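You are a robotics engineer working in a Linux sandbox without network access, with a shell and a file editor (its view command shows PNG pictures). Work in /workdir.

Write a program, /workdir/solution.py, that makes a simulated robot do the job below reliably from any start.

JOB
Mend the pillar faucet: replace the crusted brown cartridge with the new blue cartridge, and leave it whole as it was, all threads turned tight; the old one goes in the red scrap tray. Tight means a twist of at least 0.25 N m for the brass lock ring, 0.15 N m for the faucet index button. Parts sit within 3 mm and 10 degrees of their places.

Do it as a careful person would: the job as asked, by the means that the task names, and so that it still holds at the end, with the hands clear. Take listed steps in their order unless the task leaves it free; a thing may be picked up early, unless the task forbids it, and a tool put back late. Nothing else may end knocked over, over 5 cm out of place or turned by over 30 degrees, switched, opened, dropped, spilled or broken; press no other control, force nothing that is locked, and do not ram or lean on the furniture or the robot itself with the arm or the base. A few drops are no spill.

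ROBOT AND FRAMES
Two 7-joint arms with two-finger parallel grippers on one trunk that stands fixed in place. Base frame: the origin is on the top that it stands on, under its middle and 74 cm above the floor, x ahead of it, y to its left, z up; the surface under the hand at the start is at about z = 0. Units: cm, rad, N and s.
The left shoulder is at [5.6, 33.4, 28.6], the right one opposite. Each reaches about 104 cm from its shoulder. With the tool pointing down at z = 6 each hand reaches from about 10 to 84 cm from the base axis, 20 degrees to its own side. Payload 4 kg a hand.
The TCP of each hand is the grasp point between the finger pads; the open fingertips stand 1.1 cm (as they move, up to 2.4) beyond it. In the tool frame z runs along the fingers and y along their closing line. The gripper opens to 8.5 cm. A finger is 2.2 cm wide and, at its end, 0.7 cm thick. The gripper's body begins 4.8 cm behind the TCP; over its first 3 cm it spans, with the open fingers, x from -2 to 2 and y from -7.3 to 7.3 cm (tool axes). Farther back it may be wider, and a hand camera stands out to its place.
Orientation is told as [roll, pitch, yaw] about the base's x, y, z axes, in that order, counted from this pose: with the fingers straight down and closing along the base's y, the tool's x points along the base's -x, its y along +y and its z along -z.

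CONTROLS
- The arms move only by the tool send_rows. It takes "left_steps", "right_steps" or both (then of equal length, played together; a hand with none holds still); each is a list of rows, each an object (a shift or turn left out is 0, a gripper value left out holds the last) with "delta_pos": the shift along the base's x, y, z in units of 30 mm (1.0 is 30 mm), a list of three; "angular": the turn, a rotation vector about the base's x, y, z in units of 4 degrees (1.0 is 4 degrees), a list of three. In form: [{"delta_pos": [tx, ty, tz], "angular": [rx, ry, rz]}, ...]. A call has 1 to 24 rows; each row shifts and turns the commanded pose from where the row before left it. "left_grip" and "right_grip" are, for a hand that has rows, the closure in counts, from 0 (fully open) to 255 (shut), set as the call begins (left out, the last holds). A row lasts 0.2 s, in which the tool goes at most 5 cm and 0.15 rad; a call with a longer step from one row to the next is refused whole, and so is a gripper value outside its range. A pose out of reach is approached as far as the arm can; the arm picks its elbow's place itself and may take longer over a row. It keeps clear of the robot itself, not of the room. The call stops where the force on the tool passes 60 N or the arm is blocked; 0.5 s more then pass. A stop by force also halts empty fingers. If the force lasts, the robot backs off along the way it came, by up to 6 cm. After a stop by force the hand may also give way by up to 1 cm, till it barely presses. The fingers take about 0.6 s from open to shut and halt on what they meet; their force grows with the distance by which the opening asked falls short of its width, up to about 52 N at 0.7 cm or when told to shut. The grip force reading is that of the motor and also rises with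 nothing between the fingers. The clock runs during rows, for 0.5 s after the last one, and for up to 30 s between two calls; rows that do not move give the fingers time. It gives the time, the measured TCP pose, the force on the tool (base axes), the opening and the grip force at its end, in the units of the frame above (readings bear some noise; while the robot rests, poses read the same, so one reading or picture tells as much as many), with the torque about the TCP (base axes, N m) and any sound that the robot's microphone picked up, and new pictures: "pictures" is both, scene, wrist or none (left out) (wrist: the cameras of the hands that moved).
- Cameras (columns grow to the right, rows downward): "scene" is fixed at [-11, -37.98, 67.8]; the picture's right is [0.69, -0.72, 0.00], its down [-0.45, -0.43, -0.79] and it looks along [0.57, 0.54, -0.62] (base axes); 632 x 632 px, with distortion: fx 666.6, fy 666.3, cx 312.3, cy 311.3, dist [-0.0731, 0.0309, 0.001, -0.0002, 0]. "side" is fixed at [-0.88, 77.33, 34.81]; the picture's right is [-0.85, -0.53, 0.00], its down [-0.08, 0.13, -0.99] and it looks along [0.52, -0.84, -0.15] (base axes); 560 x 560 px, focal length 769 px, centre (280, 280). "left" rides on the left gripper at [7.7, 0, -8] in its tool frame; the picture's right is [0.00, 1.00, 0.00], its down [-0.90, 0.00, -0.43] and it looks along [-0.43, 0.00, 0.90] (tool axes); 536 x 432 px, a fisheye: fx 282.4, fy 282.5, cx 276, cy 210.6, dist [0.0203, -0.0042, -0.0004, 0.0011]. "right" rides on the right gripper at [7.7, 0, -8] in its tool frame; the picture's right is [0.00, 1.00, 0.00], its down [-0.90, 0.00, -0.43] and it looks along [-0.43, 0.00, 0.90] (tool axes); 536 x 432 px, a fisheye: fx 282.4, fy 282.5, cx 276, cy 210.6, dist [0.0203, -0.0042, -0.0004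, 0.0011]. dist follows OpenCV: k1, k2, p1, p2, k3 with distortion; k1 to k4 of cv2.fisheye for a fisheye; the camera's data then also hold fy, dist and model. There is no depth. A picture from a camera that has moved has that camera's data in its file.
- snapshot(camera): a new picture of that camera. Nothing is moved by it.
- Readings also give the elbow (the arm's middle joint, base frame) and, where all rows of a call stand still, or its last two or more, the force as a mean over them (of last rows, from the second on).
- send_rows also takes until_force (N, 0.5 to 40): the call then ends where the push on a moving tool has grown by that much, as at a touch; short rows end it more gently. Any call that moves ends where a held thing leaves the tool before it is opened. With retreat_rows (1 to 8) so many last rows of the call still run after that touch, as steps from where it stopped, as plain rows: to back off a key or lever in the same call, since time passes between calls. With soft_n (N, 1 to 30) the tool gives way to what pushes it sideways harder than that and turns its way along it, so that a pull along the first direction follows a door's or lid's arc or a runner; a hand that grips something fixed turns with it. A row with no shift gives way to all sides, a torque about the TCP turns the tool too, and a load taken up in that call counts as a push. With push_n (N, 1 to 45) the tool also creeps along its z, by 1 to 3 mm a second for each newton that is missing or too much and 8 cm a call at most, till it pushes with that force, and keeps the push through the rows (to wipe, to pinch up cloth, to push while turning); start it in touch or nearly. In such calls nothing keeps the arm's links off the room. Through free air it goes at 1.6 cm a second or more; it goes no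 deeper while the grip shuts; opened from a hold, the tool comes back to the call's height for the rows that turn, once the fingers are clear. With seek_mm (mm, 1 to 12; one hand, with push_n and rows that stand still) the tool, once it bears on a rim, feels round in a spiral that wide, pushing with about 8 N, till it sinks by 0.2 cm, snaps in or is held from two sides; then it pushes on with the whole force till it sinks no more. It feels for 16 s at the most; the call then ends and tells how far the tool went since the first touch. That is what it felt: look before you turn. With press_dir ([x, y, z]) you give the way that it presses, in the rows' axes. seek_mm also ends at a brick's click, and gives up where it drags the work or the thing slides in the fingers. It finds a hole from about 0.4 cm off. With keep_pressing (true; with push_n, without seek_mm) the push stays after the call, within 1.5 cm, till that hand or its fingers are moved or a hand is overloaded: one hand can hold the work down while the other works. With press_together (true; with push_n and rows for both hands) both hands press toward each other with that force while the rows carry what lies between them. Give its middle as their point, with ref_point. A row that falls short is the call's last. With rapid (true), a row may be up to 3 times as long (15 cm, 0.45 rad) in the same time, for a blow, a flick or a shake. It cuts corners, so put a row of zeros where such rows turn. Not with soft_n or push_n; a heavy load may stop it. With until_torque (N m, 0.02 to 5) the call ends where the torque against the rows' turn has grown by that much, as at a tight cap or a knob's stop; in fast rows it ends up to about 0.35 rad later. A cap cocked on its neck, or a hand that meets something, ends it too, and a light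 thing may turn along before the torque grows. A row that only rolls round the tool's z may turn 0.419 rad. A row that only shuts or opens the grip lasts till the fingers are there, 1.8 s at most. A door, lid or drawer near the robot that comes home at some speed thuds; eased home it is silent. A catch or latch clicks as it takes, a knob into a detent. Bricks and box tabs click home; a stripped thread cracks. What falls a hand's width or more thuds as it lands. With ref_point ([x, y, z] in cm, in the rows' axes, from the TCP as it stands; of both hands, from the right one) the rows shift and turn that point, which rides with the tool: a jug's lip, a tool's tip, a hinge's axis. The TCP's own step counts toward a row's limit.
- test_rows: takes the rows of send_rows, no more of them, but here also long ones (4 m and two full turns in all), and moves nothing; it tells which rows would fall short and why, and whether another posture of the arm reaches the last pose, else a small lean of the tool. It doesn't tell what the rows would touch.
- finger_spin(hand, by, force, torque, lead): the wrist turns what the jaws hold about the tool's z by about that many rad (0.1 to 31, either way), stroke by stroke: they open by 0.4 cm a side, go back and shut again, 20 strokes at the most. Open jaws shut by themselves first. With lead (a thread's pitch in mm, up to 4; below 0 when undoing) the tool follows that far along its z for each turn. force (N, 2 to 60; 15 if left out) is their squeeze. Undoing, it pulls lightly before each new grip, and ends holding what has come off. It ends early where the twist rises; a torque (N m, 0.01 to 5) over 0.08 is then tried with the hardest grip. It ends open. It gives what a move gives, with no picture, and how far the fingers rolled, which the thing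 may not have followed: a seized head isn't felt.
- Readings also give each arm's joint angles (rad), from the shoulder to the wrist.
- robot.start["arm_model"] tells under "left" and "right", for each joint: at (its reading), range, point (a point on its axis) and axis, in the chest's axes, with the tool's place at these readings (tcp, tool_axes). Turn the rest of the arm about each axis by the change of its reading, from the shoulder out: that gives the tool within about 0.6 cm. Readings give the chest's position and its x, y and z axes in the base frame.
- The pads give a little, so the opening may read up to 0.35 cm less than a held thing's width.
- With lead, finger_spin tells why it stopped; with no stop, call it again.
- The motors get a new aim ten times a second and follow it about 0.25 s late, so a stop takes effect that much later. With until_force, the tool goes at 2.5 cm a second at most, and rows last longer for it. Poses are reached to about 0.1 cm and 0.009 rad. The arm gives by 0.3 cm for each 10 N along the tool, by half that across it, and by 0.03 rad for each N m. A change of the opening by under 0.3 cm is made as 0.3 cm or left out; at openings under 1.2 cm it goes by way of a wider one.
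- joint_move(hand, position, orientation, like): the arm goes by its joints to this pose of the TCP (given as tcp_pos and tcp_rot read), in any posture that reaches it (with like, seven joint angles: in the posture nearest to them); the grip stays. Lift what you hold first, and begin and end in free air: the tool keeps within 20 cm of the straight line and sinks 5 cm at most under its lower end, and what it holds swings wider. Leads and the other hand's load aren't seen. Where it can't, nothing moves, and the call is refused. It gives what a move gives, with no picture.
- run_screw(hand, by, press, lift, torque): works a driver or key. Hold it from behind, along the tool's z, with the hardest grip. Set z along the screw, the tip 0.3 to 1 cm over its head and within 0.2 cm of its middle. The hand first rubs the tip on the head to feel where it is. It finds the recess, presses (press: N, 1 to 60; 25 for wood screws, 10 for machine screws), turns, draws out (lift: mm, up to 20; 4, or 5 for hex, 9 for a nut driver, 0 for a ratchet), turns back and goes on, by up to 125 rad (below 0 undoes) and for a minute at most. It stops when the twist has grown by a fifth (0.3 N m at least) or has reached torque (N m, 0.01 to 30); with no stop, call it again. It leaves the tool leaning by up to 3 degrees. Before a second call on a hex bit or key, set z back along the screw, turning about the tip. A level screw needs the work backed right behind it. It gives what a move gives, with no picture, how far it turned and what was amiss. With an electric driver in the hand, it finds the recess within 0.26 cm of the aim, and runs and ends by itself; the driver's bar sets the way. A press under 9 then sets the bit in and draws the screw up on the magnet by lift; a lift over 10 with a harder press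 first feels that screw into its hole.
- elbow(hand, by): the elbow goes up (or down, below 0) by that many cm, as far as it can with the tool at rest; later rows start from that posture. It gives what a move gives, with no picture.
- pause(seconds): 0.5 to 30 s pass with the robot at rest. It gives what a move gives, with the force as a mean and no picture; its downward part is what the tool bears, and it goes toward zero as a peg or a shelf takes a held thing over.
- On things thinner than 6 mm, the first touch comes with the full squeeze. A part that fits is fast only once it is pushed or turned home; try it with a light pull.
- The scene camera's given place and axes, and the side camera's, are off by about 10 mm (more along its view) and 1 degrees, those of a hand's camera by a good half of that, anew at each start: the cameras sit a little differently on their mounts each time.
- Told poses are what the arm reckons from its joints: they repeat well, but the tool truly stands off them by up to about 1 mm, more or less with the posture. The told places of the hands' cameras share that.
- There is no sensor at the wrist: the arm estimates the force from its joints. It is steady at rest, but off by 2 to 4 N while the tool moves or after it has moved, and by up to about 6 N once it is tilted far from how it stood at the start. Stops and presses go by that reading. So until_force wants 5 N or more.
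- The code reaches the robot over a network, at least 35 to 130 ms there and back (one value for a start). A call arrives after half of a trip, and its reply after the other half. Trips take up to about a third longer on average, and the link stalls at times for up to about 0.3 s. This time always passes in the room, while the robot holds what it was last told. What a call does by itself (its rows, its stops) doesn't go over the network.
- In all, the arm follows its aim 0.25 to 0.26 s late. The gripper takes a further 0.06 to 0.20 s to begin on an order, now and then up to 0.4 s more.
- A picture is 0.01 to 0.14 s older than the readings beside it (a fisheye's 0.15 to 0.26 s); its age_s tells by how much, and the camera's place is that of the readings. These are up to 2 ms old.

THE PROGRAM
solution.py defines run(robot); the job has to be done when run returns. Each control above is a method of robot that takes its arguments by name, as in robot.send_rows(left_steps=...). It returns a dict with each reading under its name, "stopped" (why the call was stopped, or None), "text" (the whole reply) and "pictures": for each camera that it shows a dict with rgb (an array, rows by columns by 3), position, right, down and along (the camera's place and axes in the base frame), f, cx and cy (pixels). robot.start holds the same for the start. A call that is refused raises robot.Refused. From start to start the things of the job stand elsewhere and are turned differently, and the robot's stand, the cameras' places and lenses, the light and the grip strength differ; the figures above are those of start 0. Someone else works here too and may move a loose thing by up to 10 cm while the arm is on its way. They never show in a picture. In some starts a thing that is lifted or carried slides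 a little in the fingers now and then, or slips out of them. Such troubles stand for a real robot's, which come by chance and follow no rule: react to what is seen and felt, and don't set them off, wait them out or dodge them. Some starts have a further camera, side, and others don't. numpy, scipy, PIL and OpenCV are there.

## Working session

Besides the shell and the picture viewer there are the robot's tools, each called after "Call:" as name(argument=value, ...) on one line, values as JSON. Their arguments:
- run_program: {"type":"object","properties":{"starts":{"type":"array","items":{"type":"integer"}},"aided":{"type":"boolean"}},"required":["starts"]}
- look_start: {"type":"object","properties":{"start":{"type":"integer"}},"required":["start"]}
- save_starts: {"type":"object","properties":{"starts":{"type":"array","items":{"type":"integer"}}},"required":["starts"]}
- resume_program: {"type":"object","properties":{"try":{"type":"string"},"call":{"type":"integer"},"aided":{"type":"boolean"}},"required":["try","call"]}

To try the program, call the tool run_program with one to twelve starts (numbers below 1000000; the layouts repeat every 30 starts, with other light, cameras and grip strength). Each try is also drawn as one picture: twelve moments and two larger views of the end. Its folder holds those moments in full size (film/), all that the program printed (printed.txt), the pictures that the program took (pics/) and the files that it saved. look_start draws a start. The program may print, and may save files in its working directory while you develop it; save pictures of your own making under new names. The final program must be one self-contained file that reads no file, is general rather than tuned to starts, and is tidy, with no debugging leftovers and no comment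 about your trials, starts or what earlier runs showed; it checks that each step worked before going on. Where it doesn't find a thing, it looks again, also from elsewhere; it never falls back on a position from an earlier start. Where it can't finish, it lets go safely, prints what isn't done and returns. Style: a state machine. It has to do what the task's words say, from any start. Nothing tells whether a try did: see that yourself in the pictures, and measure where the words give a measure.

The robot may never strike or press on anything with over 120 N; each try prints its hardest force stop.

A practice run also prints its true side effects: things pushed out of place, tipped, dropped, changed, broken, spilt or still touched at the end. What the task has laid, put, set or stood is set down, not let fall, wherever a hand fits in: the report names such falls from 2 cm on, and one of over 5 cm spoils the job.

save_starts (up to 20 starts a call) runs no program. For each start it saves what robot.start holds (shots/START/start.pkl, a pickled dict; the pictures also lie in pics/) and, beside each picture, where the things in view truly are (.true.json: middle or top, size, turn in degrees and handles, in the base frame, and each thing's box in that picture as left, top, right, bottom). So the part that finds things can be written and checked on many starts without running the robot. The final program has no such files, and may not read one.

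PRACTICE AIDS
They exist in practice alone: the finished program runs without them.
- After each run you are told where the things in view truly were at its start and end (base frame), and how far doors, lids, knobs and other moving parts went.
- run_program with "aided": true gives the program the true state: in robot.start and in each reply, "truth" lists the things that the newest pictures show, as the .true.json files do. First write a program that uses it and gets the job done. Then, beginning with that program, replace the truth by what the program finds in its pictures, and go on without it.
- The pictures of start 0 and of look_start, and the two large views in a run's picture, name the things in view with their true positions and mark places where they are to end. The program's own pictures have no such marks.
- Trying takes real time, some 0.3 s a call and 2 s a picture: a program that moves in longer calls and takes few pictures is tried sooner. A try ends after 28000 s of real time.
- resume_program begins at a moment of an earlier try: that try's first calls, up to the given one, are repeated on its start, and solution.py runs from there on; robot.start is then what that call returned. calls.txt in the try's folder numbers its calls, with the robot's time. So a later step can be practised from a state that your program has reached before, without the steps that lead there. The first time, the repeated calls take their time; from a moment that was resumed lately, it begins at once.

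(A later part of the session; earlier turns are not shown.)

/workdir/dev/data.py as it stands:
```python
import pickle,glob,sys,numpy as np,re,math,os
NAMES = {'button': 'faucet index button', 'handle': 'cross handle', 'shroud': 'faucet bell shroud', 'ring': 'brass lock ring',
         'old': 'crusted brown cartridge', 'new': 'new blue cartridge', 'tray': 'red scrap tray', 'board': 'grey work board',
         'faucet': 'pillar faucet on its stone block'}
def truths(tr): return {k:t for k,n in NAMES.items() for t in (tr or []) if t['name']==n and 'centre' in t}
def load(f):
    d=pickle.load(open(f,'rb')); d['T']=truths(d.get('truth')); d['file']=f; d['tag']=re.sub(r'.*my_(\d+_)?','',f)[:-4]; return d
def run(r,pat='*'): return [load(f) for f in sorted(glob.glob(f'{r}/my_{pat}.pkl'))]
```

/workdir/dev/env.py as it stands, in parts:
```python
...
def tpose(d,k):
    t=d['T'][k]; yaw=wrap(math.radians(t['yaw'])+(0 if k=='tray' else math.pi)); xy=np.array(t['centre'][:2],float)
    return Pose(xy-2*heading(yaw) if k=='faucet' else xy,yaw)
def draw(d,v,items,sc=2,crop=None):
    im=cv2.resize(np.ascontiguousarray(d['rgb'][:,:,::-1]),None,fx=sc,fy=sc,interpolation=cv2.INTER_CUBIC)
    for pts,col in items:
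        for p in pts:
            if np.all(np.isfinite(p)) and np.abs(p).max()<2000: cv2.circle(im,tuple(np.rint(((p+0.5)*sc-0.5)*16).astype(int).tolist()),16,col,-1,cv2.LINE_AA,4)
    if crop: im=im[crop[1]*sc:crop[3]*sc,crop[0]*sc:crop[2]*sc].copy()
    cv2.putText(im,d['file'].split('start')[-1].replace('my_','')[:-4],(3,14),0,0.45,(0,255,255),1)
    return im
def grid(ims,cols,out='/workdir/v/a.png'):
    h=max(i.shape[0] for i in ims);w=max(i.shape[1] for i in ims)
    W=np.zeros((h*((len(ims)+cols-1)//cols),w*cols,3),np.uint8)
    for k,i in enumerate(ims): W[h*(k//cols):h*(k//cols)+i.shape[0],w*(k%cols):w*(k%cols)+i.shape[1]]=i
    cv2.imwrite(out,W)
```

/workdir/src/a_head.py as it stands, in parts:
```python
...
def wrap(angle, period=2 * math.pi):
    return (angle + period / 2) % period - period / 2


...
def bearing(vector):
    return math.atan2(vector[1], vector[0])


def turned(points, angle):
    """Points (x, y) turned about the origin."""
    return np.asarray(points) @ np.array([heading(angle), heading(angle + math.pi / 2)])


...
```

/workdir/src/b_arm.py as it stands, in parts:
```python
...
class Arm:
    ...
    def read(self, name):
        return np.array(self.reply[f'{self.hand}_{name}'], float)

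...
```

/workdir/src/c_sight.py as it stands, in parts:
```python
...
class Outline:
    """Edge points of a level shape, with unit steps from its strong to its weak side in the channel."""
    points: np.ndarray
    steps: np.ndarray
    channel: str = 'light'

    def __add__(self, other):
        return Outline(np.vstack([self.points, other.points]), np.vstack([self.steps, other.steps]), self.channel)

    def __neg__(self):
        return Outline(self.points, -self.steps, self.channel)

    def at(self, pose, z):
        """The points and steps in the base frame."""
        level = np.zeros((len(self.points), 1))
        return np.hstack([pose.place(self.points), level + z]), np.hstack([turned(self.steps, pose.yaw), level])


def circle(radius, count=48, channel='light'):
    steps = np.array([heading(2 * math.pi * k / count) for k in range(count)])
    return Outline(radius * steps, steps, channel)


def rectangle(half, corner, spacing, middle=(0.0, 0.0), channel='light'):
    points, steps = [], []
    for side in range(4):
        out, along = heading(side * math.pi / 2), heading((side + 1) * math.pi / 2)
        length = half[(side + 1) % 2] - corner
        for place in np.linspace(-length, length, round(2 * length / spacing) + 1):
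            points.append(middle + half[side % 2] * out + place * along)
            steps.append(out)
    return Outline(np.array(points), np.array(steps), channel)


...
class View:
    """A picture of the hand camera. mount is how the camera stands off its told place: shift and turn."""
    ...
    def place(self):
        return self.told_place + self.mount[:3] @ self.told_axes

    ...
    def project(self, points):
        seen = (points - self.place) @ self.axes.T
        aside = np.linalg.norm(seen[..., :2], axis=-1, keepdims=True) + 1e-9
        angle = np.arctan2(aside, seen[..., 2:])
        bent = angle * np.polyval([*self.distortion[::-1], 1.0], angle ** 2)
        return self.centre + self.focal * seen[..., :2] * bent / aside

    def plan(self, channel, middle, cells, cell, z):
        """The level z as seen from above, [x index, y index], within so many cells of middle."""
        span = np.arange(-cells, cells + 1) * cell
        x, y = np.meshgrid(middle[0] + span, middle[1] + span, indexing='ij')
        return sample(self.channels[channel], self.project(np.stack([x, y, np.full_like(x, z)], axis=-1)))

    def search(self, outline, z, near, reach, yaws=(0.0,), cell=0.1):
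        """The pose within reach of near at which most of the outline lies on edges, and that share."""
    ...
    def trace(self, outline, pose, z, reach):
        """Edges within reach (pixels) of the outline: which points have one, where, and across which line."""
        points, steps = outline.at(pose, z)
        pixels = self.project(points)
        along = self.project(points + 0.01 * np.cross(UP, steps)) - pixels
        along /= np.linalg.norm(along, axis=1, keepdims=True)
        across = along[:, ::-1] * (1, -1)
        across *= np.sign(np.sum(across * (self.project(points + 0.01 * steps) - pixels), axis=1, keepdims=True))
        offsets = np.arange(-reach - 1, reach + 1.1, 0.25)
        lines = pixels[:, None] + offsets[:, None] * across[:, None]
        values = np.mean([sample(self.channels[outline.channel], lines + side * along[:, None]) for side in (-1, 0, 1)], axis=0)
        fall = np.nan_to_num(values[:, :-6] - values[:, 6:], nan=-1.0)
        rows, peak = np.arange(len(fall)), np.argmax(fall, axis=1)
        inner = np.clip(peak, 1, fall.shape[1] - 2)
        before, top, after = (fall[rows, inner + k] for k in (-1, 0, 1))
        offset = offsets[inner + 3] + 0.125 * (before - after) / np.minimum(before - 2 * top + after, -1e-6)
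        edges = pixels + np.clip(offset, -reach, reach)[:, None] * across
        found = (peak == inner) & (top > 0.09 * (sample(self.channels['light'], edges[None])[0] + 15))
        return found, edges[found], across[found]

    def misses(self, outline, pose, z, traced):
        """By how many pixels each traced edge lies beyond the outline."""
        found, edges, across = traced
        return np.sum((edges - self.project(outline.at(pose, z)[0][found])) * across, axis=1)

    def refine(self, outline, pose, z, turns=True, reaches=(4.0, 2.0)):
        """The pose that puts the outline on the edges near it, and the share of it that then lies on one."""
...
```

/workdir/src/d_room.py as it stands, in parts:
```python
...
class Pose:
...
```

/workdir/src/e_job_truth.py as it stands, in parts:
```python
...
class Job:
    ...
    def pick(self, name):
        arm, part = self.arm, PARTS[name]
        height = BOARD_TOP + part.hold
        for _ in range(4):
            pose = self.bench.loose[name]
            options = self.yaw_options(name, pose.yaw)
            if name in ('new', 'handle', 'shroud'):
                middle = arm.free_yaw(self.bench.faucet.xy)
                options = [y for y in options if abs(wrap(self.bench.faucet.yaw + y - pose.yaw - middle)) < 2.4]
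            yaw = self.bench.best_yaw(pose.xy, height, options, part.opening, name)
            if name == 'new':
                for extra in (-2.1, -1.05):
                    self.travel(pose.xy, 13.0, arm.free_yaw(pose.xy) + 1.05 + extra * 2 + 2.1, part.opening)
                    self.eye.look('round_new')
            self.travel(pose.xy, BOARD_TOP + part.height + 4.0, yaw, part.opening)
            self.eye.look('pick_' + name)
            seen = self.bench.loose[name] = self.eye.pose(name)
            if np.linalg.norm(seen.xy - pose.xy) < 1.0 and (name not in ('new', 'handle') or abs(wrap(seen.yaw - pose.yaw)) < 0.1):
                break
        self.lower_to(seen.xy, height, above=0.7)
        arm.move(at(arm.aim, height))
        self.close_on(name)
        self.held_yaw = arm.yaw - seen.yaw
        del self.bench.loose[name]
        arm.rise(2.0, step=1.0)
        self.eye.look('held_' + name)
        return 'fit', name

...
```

```bash
cd /workdir && cat > dev/t2.py <<'E'
from env import *
import time
BOARD=-rectangle((26.15,13.15),1.5,0.7)
BLOCK=rectangle((8.5,6.2),0.5,0.3,(2,0))
DISC=circle(1.07)
def soft(r,s=0.5): return s*np.sign(r)*np.sqrt(np.log1p((r/s)**2))
def calib(ds,useboard=True,verbose=False):
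    mount=np.zeros(6); vs=[View(d,mount) for d in ds]
    f0=tpose(ds[0],'faucet'); b0=tpose(ds[0],'board')
    sights=[]
    for v in vs:
        p,s=v.search(BLOCK,2.8,f0.xy,2.5,f0.yaw+np.arange(-2,3)*0.02,0.15); p,q=v.refine(BLOCK,p,2.8,reaches=(7,4)); sights.append((v,BLOCK,2.8,0,v.trace(BLOCK,p,2.8,6)))
        p,s=v.search(DISC,15.1,f0.xy,2.5,cell=0.07); p,q=v.refine(DISC,p,15.1,False); p.yaw=f0.yaw; sights.append((v,DISC,15.1,1,v.trace(DISC,p,15.1,3)))
    x=np.r_[np.zeros(6),f0.xy,f0.yaw,b0.xy,b0.yaw,0,0,0]
    def res(x,s=0.5):
        mount[:]=x[:6]; out=[x[:3]/2,x[3:6]*200,x[12:]*1,0.01*(x[9:12]-np.r_[b0.xy,b0.yaw])]
        for v,o,z,k,tr in sights:
            pose=Pose(x[6:8],x[8]) if k<2 else Pose(x[9:11],x[11])
            out.append(soft(v.misses(o,pose,z,tr)-x[12+k],s))
        return np.concatenate(out)
    x=least_squares(res,x,x_scale='jac',args=(3,)).x
    for reach in (3,2):
        mount[:]=x[:6]
        sights=[]
        if useboard:
            b,s=vs[0].search(BOARD,0.8,b0.xy,2,b0.yaw+np.arange(-3,4)*0.01,0.3);b,q=vs[0].refine(BOARD,b,0.8) if reach==3 else (Pose(x[9:11],x[11]),0); x[9:12]=[*b.xy,b.yaw]
        for v in vs:
            p=Pose(x[6:8],x[8])
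            sights+= [(v,BLOCK,2.8,0,v.trace(BLOCK,p,2.8,reach)),(v,DISC,15.1,1,v.trace(DISC,p,15.1,reach))]
            if useboard: sights.append((v,BOARD,0.8,2,v.trace(BOARD,b,0.8,reach+1)))
        fit=least_squares(res,x,x_scale='jac'); x=fit.x
    res(x)
    return x,vs,sights,fit
if __name__=='__main__':
  M={}
  for r in sorted(glob.glob('runs/020_start*')+glob.glob('runs/019_start*'),key=lambda r:int(r.split('start')[1])):
    ds=run(r,'00[0-4]*') if '020' in r else run(r,'o')+run(r,'c?')
    for ub in (0,1):
        t0=time.time(); x,vs,sights,fit=calib(ds,ub); t=tpose(ds[0],'faucet'); P=Pose(x[6:8],x[8])
        pv=[np.linalg.norm(v.refine(BLOCK,P,2.8)[0].xy-P.xy) for v in vs]; pd=[np.linalg.norm(v.refine(DISC,P,15.1,False)[0].xy-P.xy) for v in vs]
        print(r[5:],ub,np.round(x[:3],2),np.round(np.degrees(x[3:6]),2),'err',np.round(x[6:8]-t.xy,2),f'{math.degrees(x[8]-t.yaw):.1f}','g',np.round(x[12:],2),'blk',np.round(np.array(pv)*100).astype(int),'disc',np.round(np.array(pd)*100).astype(int))
    M[r]=x
  pickle.dump(M,open('dev/mounts.pkl','wb'))
E
python dev/t2.py
```

```text
020_start1 0 [ 0.46 -0.29  0.82] [ 0.63 -0.33 -0.08] err [0.07 0.03] -0.0 g [-0.23 -0.17 -0.  ] blk [ 1  3  1 10  5] disc [3 6 0 6 2]
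020_start1 1 [ 0.47 -0.28  0.82] [ 0.61 -0.28 -0.09] err [0.08 0.03] -0.0 g [-0.22 -0.17  0.68] blk [ 1  4  2 10  6] disc [3 6 0 6 3]
019_start1 0 [ 0.44 -0.3   0.79] [ 0.71 -0.37  0.14] err [0.1  0.02] 0.3 g [-0.17 -0.14  0.  ] blk [2 8 4 7 3] disc [2 1 1 1 2]
019_start1 1 [ 0.43 -0.27  0.8 ] [ 0.66 -0.4   0.22] err [0.09 0.02] 0.4 g [-0.19 -0.12  0.61] blk [2 8 4 7 3] disc [3 1 2 1 3]
020_start2 0 [-0.13 -0.29  0.64] [-0.04  0.14  0.37] err [-0.05  0.01] 0.3 g [-0.1   0.01 -0.  ] blk [ 2  8 11 12  2] disc [10  2  4  4  5]
020_start2 1 [-0.12 -0.26  0.65] [-0.12  0.15  0.54] err [-0.05  0.01] 0.5 g [-0.14 -0.03  0.71] blk [ 5  8 11 12  2] disc [9 3 4 5 5]
020_start3 0 [-0.29 -0.56  0.17] [ 0.87  0.04 -0.52] err [-0.04  0.05] -1.0 g [ 0.72  0.36 -0.  ] blk [9 8 1 3 5] disc [4 8 1 8 2]
020_start3 1 [-0.23 -0.48  0.27] [ 0.64  0.2  -0.83] err [-0.05  0.04] -1.4 g [ 0.54  0.27 -0.14] blk [13  7  2  2  4] disc [ 5 10  1  8  1]
019_start3 0 [-0.37 -0.4   0.52] [ 0.43 -0.18 -0.12] err [-0.03  0.04] -0.7 g [-0.04  0.11  0.  ] blk [2 7 6 1 9] disc [7 5 3 2 2]
019_start3 1 [-0.37 -0.33  0.6 ] [ 0.26 -0.19 -0.02] err [-0.04  0.04] -0.6 g [-0.21  0.01  1.07] blk [ 3  6  6  1 10] disc [7 3 4 2 4]
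020_start7 0 [ 0.19 -0.46 -1.26] [ 0.61 -0.08  0.49] err [0.01 0.03] 0.2 g [0.22 0.41 0.  ] blk [ 3  8  5  7 10] disc [3 2 4 1 9]
020_start7 1 [ 0.12 -0.29 -0.99] [ 0.13 -0.31  1.08] err [0.01 0.04] 0.8 g [-0.34  0.16  0.78] blk [11 11  5  8  8] disc [4 1 5 2 8]
019_start7 0 [ 0.22 -0.41 -1.13] [ 0.47 -0.07  0.43] err [0.01 0.06] 0.3 g [0.07 0.25 0.  ] blk [ 4  6  8  3 13] disc [3 2 3 3 8]
019_start7 1 [ 0.17 -0.32 -1.02] [ 0.17 -0.26  0.98] err [0.   0.06] 0.9 g [-0.2   0.2   0.68] blk [10  9  6  6  9] disc [3 1 5 6 6]
020_start8 0 [-0.05  0.58  0.51] [ 0.39 -0.14 -0.31] err [-0.01 -0.09] -0.5 g [ 0.29  0.11 -0.  ] blk [ 3 23  2  3  1] disc [ 2 17  3  5  1]
020_start8 1 [-0.    0.64  0.57] [ 0.22 -0.   -0.52] err [-0.01 -0.09] -0.8 g [0.17 0.03 0.53] blk [ 6 23  3  3  1] disc [ 3 19  1  6  3]
019_start8 0 [0.13 0.55 0.6 ] [ 0.36  0.47 -1.37] err [-0.01 -0.1 ] -1.5 g [ 0.15 -0.01  0.  ] blk [4 3 2 1 1] disc [8 4 5 1 2]
019_start8 1 [0.18 0.6  0.65] [ 0.22  0.64 -1.72] err [-0.01 -0.1 ] -1.9 g [ 0.06 -0.08  0.69] blk [4 3 1 2 2] disc [7 4 4 2 2]
019_start11 0 [-0.05 -0.02  0.69] [ 0.49  0.28 -0.25] err [-0.05  0.09] -1.3 g [ 0.08 -0.04 -0.  ] blk [4 6 5 2 5] disc [2 6 3 5 3]
019_start11 1 [0.03 0.05 0.75] [ 0.3   0.47 -0.56] err [-0.05  0.08] -1.7 g [-0.05 -0.18  0.63] blk [5 7 3 3 5] disc [ 3 10  1  7  3]
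020_start13 0 [ 0.51 -0.27  0.72] [ 0.08 -0.08  0.09] err [-0.05  0.01] -0.4 g [0.07 0.01 0.  ] blk [ 4 14  3  7  1] disc [1 5 3 7 2]
020_start13 1 [ 0.53 -0.22  0.76] [-0.03 -0.05  0.08] err [-0.05  0.01] -0.4 g [ 0.02 -0.06  1.12] blk [ 4 14  4  7  1] disc [1 7 6 8 2]
019_start13 0 [ 0.49 -0.26  0.7 ] [ 0.02 -0.1   0.06] err [-0.02 -0.  ] -0.4 g [ 0.12  0.04 -0.  ] blk [4 6 2 7 1] disc [2 5 3 0 2]
019_start13 1 [ 0.49 -0.23  0.73] [-0.07 -0.09  0.06] err [-0.02 -0.  ] -0.4 g [0.08 0.02 1.  ] blk [4 6 1 7 1] disc [1 6 4 1 3]
020_start14 0 [0.48 0.19 0.88] [-0.02 -0.35  0.13] err [-0.02 -0.09] 0.2 g [ 0.21 -0.04  0.  ] blk [10  3  3  1  3] disc [ 6 11  3  1  1]
020_start14 1 [0.5  0.26 0.98] [-0.23 -0.29  0.1 ] err [-0.03 -0.09] 0.2 g [-0.1  -0.15  0.6 ] blk [16  3  2  2  4] disc [ 5 14  3  2  2]
019_start14 0 [0.38 0.21 0.94] [-0.2  -0.46  0.12] err [-0.05 -0.08] 0.2 g [-0.06  0.04  0.  ] blk [20  4  3  5  2] disc [3 2 3 3 6]
019_start14 1 [0.4  0.26 0.94] [-0.33 -0.42  0.24] err [-0.04 -0.08] 0.3 g [-0.1  -0.02  0.63] blk [21  6  1  3  2] disc [5 4 2 5 6]
019_start19 0 [-0.31  0.16  0.12] [0.45 0.36 0.23] err [-0.03  0.06] -0.1 g [-0.23 -0.05  0.  ] blk [2 6 3 4 6] disc [3 2 1 5 1]
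019_start19 1 [-0.29  0.17  0.12] [0.44 0.4  0.24] err [-0.03  0.05] -0.1 g [-0.23 -0.05  1.11] blk [2 5 3 3 6] disc [3 2 1 5 2]
020_start20 0 [ 0.46 -0.83 -1.2 ] [ 0.92 -0.52 -0.25] err [-0.08 -0.02] -1.0 g [0.04 0.03 0.  ] blk [ 4 18  2 30  3] disc [ 6 17  2  9  1]
020_start20 1 [ 0.53 -0.84 -1.19] [ 0.98 -0.36 -0.14] err [-0.07 -0.03] -1.0 g [0.05 0.03 0.51] blk [ 9 19  4 26  7] disc [ 6 18  2  9  4]
019_start20 0 [ 0.48 -0.76 -1.06] [ 0.92 -0.49 -0.17] err [-0.02 -0.05] -0.8 g [-0.06  0.01  0.  ] blk [5 5 2 9 6] disc [5 2 3 7 2]
019_start20 1 [ 0.47 -0.75 -1.14] [ 0.87 -0.52 -0.16] err [-0.03 -0.04] -0.8 g [0.05 0.07 0.68] blk [ 6  7  2  9 10] disc [3 4 4 7 2]
019_start21 0 [-0.37  0.02  1.22] [-0.46  0.17  0.08] err [0.03 0.  ] 0.5 g [ 0.   -0.01 -0.  ] blk [2 1 5 5 1] disc [3 5 3 5 4]
019_start21 1 [-0.34  0.05  1.23] [-0.53  0.21  0.17] err [0.03 0.  ] 0.5 g [-0.03 -0.08  0.75] blk [0 1 6 5 2] disc [3 7 1 6 6]
```

```bash
cd /workdir && cat > dev/t3.py <<'E'
from t2 import *
ims=[]
for r in ('runs/019_start7','runs/019_start20','runs/019_start1'):
    ds=run(r,'o')+run(r,'c?'); x,vs,sights,fit=calib(ds,1); P=Pose(x[6:8],x[8])
    for d,v in list(zip(ds,vs))[1:]:
        items=[]
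        for vv,o,z,k,tr in sights:
            if vv is v:
                pose=P if k<2 else Pose(x[9:11],x[11]); m=v.misses(o,pose,z,tr)-x[12+k]
                items+=[(tr[1]-m[:,None]*tr[2],(0,255,0)),(tr[1]+9*m[:,None]*tr[2],(0,0,255))]
        ims.append(draw(d,v,items,2,(150,20,390,290)))
grid(ims,4)
E
python dev/t3.py
```

```text
(no output)
```

View /workdir/v/a.png

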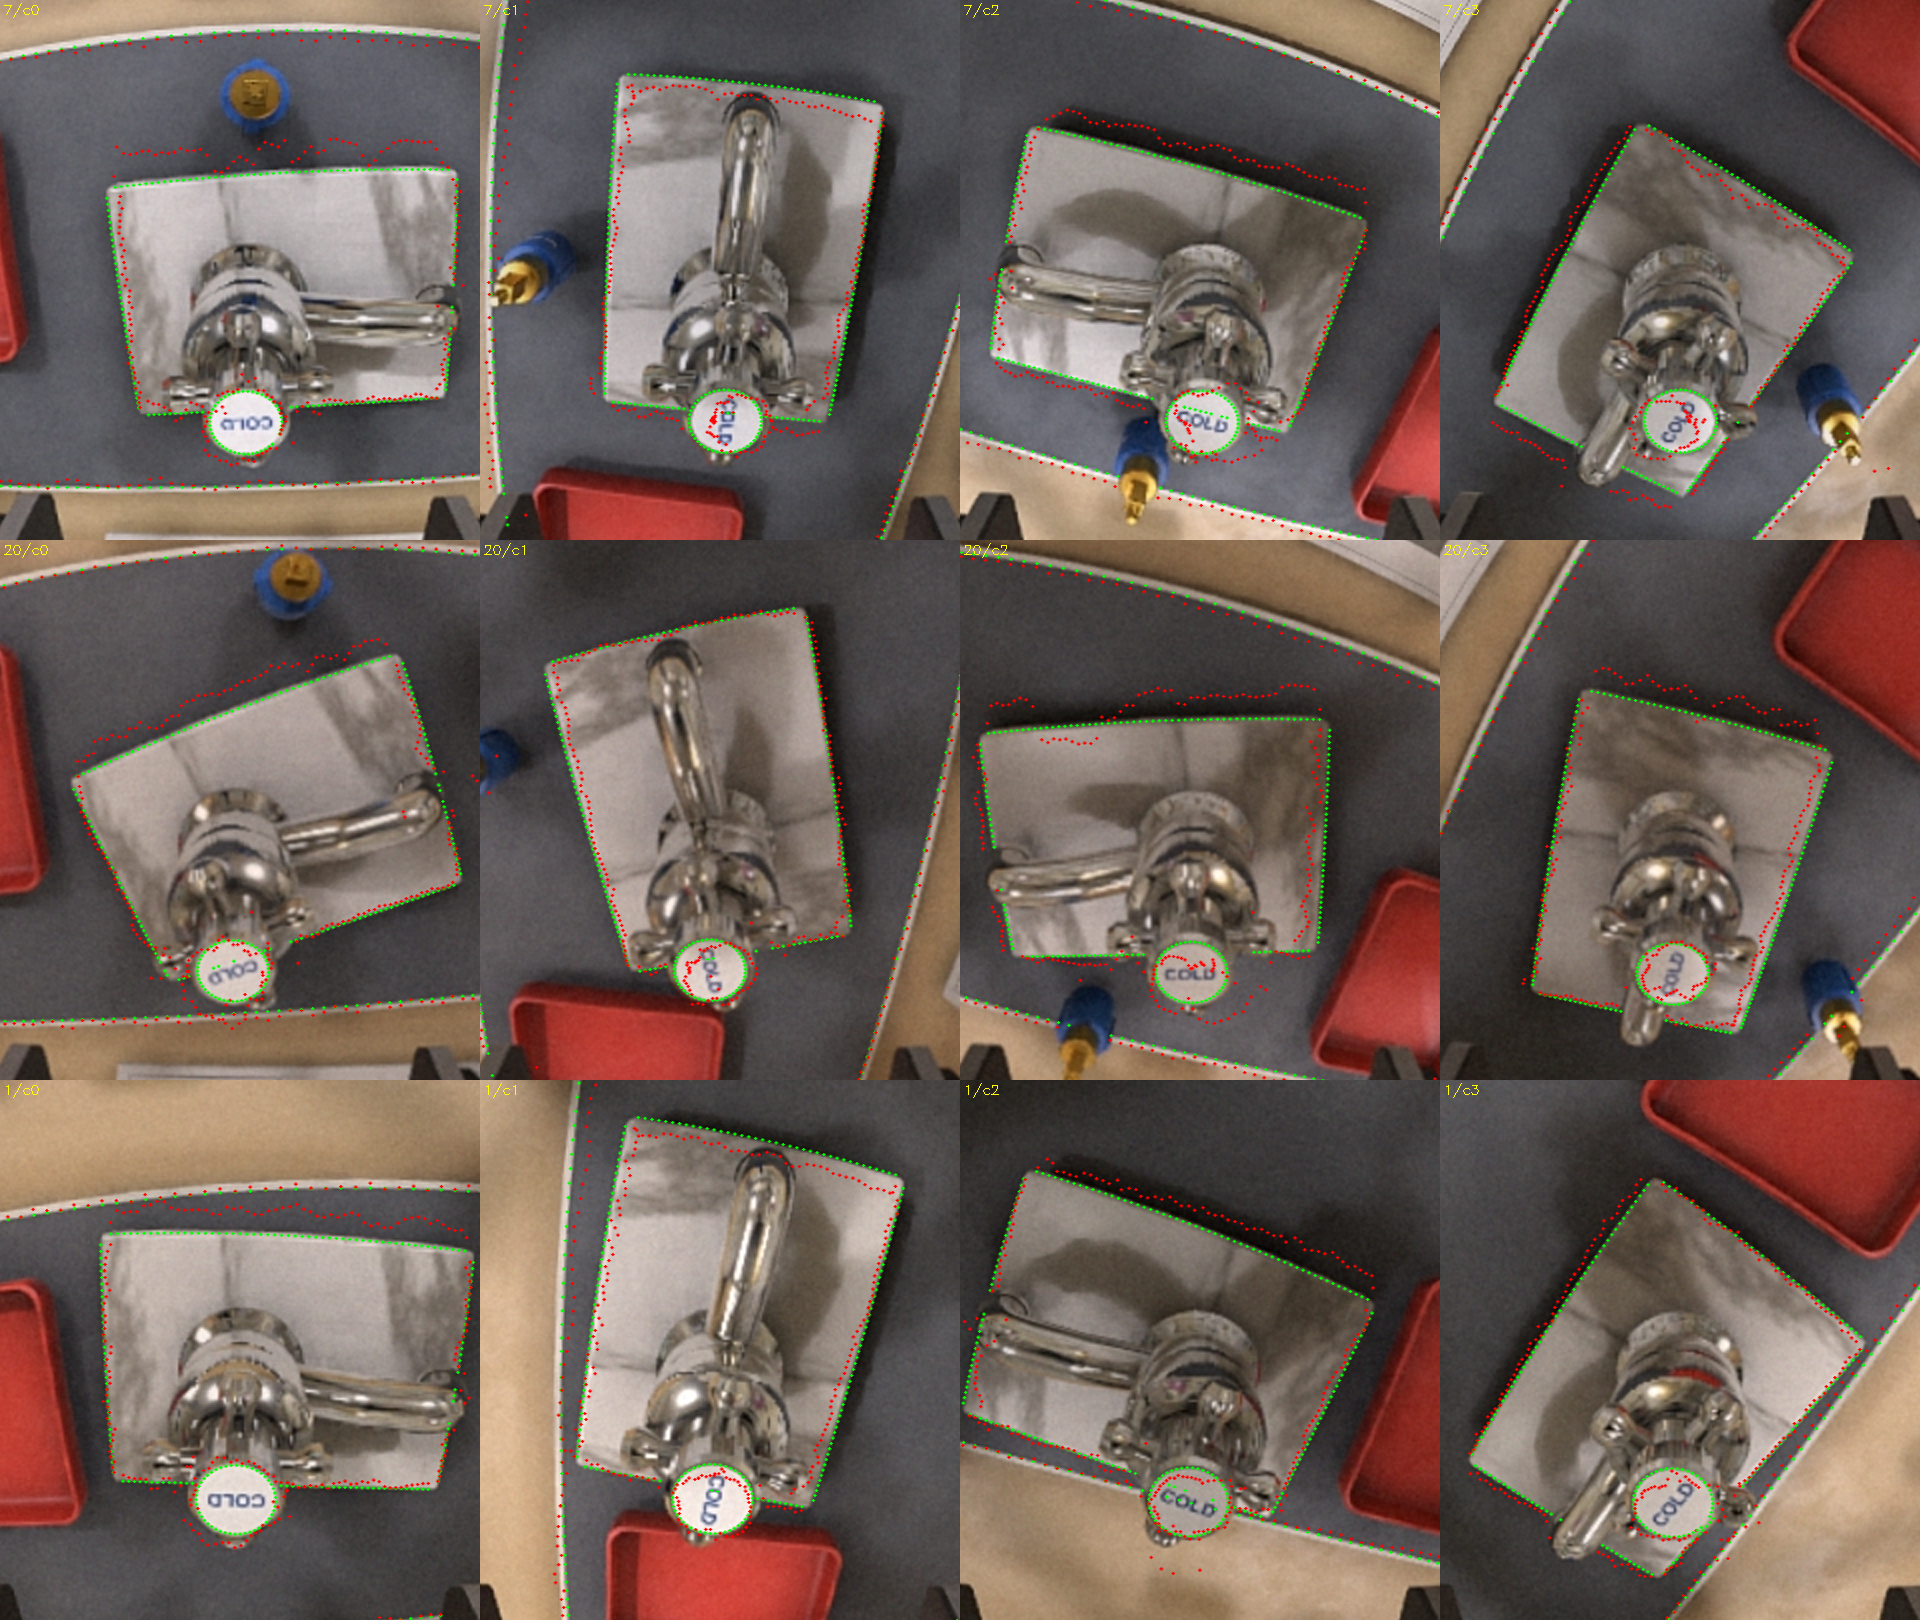

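```bash
cd /workdir && python - <<'E'
import re
s=open('src/c_sight.py').read()
s=s.replace('''    """Edge points of a level shape, with unit steps from its strong to its weak side in the channel."""
    points: np.ndarray
    steps: np.ndarray
    channel: str = 'light'
''','''    """Edge points of a level shape, with unit steps from its strong to its weak side in the channel."""
    points: np.ndarray
    steps: np.ndarray
    channel: str = 'light'
    wall: float = 0.0   # depth of the wall under it, whose foot is the edge where it faces the camera
''')
s=s.replace('''    def at(self, pose, z):
        """The points and steps in the base frame."""
        level = np.zeros((len(self.points), 1))
        return np.hstack([pose.place(self.points), level + z]), np.hstack([turned(self.steps, pose.yaw), level])
''','''    def at(self, pose, z, camera):
        """The points and steps in the base frame."""
        points, steps = pose.place(self.points), turned(self.steps, pose.yaw)
        facing = np.sum((camera[:2] - points) * steps, axis=1, keepdims=True) > 0
        return np.hstack([points, z - self.wall * facing]), np.hstack([steps, 0.0 * facing])
''')
s=s.replace("def rectangle(half, corner, spacing, middle=(0.0, 0.0), channel='light'):","def rectangle(half, corner, spacing, middle=(0.0, 0.0), **how):")
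s=s.replace("return Outline(np.array(points), np.array(steps), channel)","return Outline(np.array(points), np.array(steps), **how)")
s=s.replace("def circle(radius, count=48, channel='light'):","def circle(radius, count=48, **how):").replace("return Outline(radius * steps, steps, channel)","return Outline(radius * steps, steps, **how)")
s=s.replace("outline.at(pose, z)","outline.at(pose, z, self.place)")
open('src/c_sight.py','w').write(s)
s=open('dev/t2.py').read()
s=s.replace("0.5,0.3,(2,0))","0.5,0.3,(2,0),wall=1.7)").replace("BLOCK,2.8","BLOCK,2.65").replace("p,2.8","p,2.65").replace("P,2.8","P,2.65").replace("26.15,13.15","26.08,13.08")
s=s.replace("for ub in (0,1)","for ub in (1,)")
open('dev/t2.py','w').write(s)
E
python dev/t2.py
cat > dev/t4.py <<'E'
from env import *
M=pickle.load(open('dev/mounts.pkl','rb'))
ims=[]
for s in (2,7,14):
  r=f'runs/020_start{s}'
  for k,z in (('button',2.2),('handle',2.6),('shroud',3.8),('ring',2.6)):
    d=run(r,'*pick_'+k)[-1]; v=View(d,M[r][:6]); t=tpose(d,k)
    im=np.nan_to_num(v.plan('light',t.xy,220,0.015,z)).astype(np.uint8); im=cv2.cvtColor(im,cv2.COLOR_GRAY2BGR)
    for rad in (0.5,1,1.5,2,2.5,3): cv2.circle(im,(220,220),int(rad/0.015),(0,255,0) if rad%1==0 else (0,160,255),1)
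    ims.append(im)
grid(ims,4)
E
python dev/t4.py
```

```text
020_start1 1 [ 0.47 -0.29  0.82] [ 0.61 -0.29 -0.08] err [0.08 0.03] -0.0 g [ 0.08 -0.17  0.24] blk [ 1  6  1  1 11] disc [1 4 1 6 4]
019_start1 1 [ 0.43 -0.3   0.77] [ 0.68 -0.4   0.24] err [0.1  0.02] 0.5 g [ 0.16 -0.13  0.1 ] blk [3 1 5 1 5] disc [1 1 1 1 2]
020_start2 1 [-0.11 -0.28  0.66] [-0.12  0.17  0.5 ] err [-0.04  0.02] 0.4 g [ 0.07 -0.11  0.32] blk [ 6  3 12  1  6] disc [7 5 3 6 2]
020_start3 1 [-0.25 -0.46  0.34] [ 0.53  0.13 -0.7 ] err [-0.04  0.05] -1.3 g [ 0.58  0.21 -0.43] blk [ 8 10  1  4  5] disc [7 8 2 8 2]
019_start3 1 [-0.4  -0.35  0.63] [ 0.26 -0.27  0.18] err [-0.03  0.04] -0.3 g [-0.03 -0.04  0.73] blk [4 3 8 2 8] disc [4 6 2 3 2]
020_start7 1 [ 0.11 -0.31 -1.  ] [ 0.13 -0.32  1.06] err [-0.    0.03] 0.9 g [-0.08  0.19  0.25] blk [ 4  1  6  8 17] disc [5 1 6 3 8]
019_start7 1 [ 0.17 -0.32 -1.  ] [ 0.14 -0.27  1.  ] err [0.   0.07] 0.8 g [-0.05  0.21  0.28] blk [ 5  2  6  5 15] disc [5 1 5 6 6]
020_start8 1 [0.   0.63 0.59] [ 0.21  0.02 -0.56] err [-0.01 -0.08] -0.9 g [0.38 0.02 0.19] blk [ 1 24  1  4  1] disc [ 2 16  3  6  0]
019_start8 1 [0.18 0.6  0.69] [ 0.18  0.66 -1.77] err [-0.01 -0.1 ] -2.0 g [ 0.24 -0.1   0.39] blk [6 4 3 3 2] disc [4 5 4 1 2]
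019_start11 1 [0.02 0.02 0.78] [ 0.31  0.44 -0.49] err [-0.04  0.09] -1.6 g [ 0.04 -0.15  0.3 ] blk [5 8 4 4 3] disc [2 6 3 7 6]
020_start13 1 [ 0.53 -0.25  0.77] [-0.01 -0.05  0.08] err [-0.06  0.01] -0.4 g [ 0.25 -0.06  0.72] blk [ 1 11  4  3  7] disc [1 5 4 9 4]
019_start13 1 [ 0.48 -0.25  0.74] [-0.06 -0.13  0.09] err [-0.02  0.  ] -0.3 g [0.29 0.01 0.63] blk [1 3 2 2 3] disc [1 4 2 2 3]
020_start14 1 [0.5  0.23 0.97] [-0.22 -0.28  0.11] err [-0.02 -0.09] 0.2 g [ 0.16 -0.16  0.16] blk [16  2  2  4  1] disc [ 5 12  5  1  1]
019_start14 1 [0.42 0.22 0.95] [-0.28 -0.38  0.19] err [-0.04 -0.08] 0.3 g [0.15 0.07 0.2 ] blk [42  1  1  4  3] disc [1 3 5 2 3]
019_start19 1 [-0.3   0.15  0.12] [0.45 0.39 0.26] err [-0.03  0.05] -0.1 g [ 0.05 -0.03  0.66] blk [3 4 4 7 8] disc [4 4 2 4 0]
020_start20 1 [ 0.49 -0.77 -1.06] [ 0.8  -0.45 -0.17] err [-0.06 -0.04] -0.9 g [0.04 0.05 0.43] blk [ 4 33  5  9 17] disc [ 3 17  4  7  5]
019_start20 1 [ 0.47 -0.79 -1.13] [ 0.9  -0.53 -0.15] err [-0.03 -0.02] -0.9 g [0.16 0.11 0.26] blk [5 3 2 9 2] disc [2 4 3 4 7]
019_start21 1 [-0.35  0.03  1.24] [-0.53  0.18  0.2 ] err [0.04 0.01] 0.6 g [ 0.26 -0.09  0.34] blk [1 3 5 4 3] disc [1 4 3 6 5]
```

View /workdir/v/a.png

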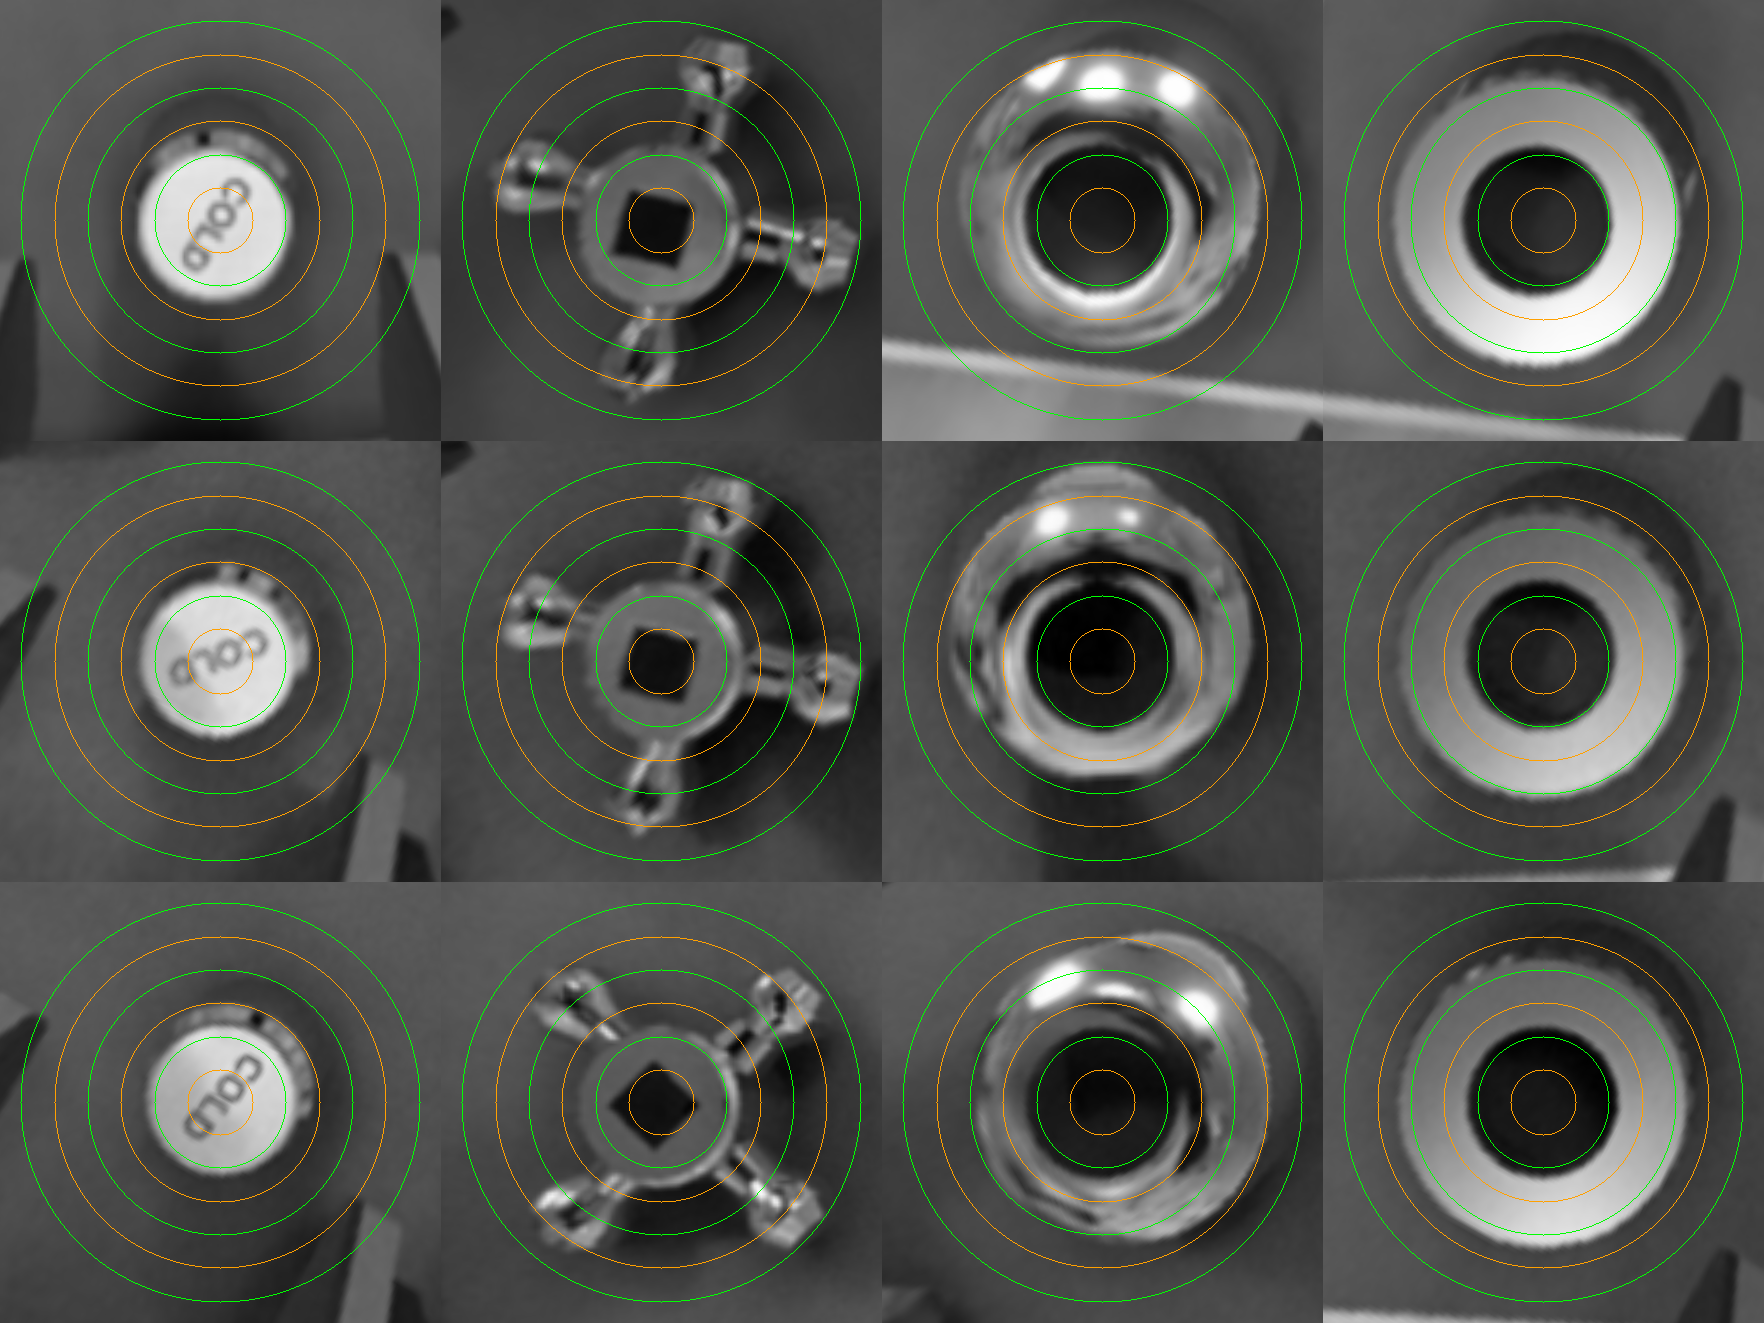

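```bash
cd /workdir && cat > dev/t5.py <<'E'
from env import *
M=pickle.load(open('dev/mounts.pkl','rb'))
ims=[]
for r,pat in [(f'runs/020_start{s}','*_new') for s in (2,7,14,20,1,3)]:
  for d in [d for d in run(r,pat) if d['tag'] in('round_new','pick_new')][-3:]+run(r,'*held_new'):
    v=View(d,M[r][:6]); t=tpose(d,'new'); c=v.project(at(t.xy,5.5)).astype(int)
    im=draw(d,v,[],3,(max(c[0]-40,0),c[1]-55,c[0]+40,c[1]+55)); cv2.putText(im,f"{math.degrees(wrap(bearing(v.place[:2]-t.xy)-t.yaw)):.0f}",(3,34),0,0.6,(0,255,255),1); ims.append(im)
grid(ims,8)
E
python dev/t5.py
```

```text
(no output)
```

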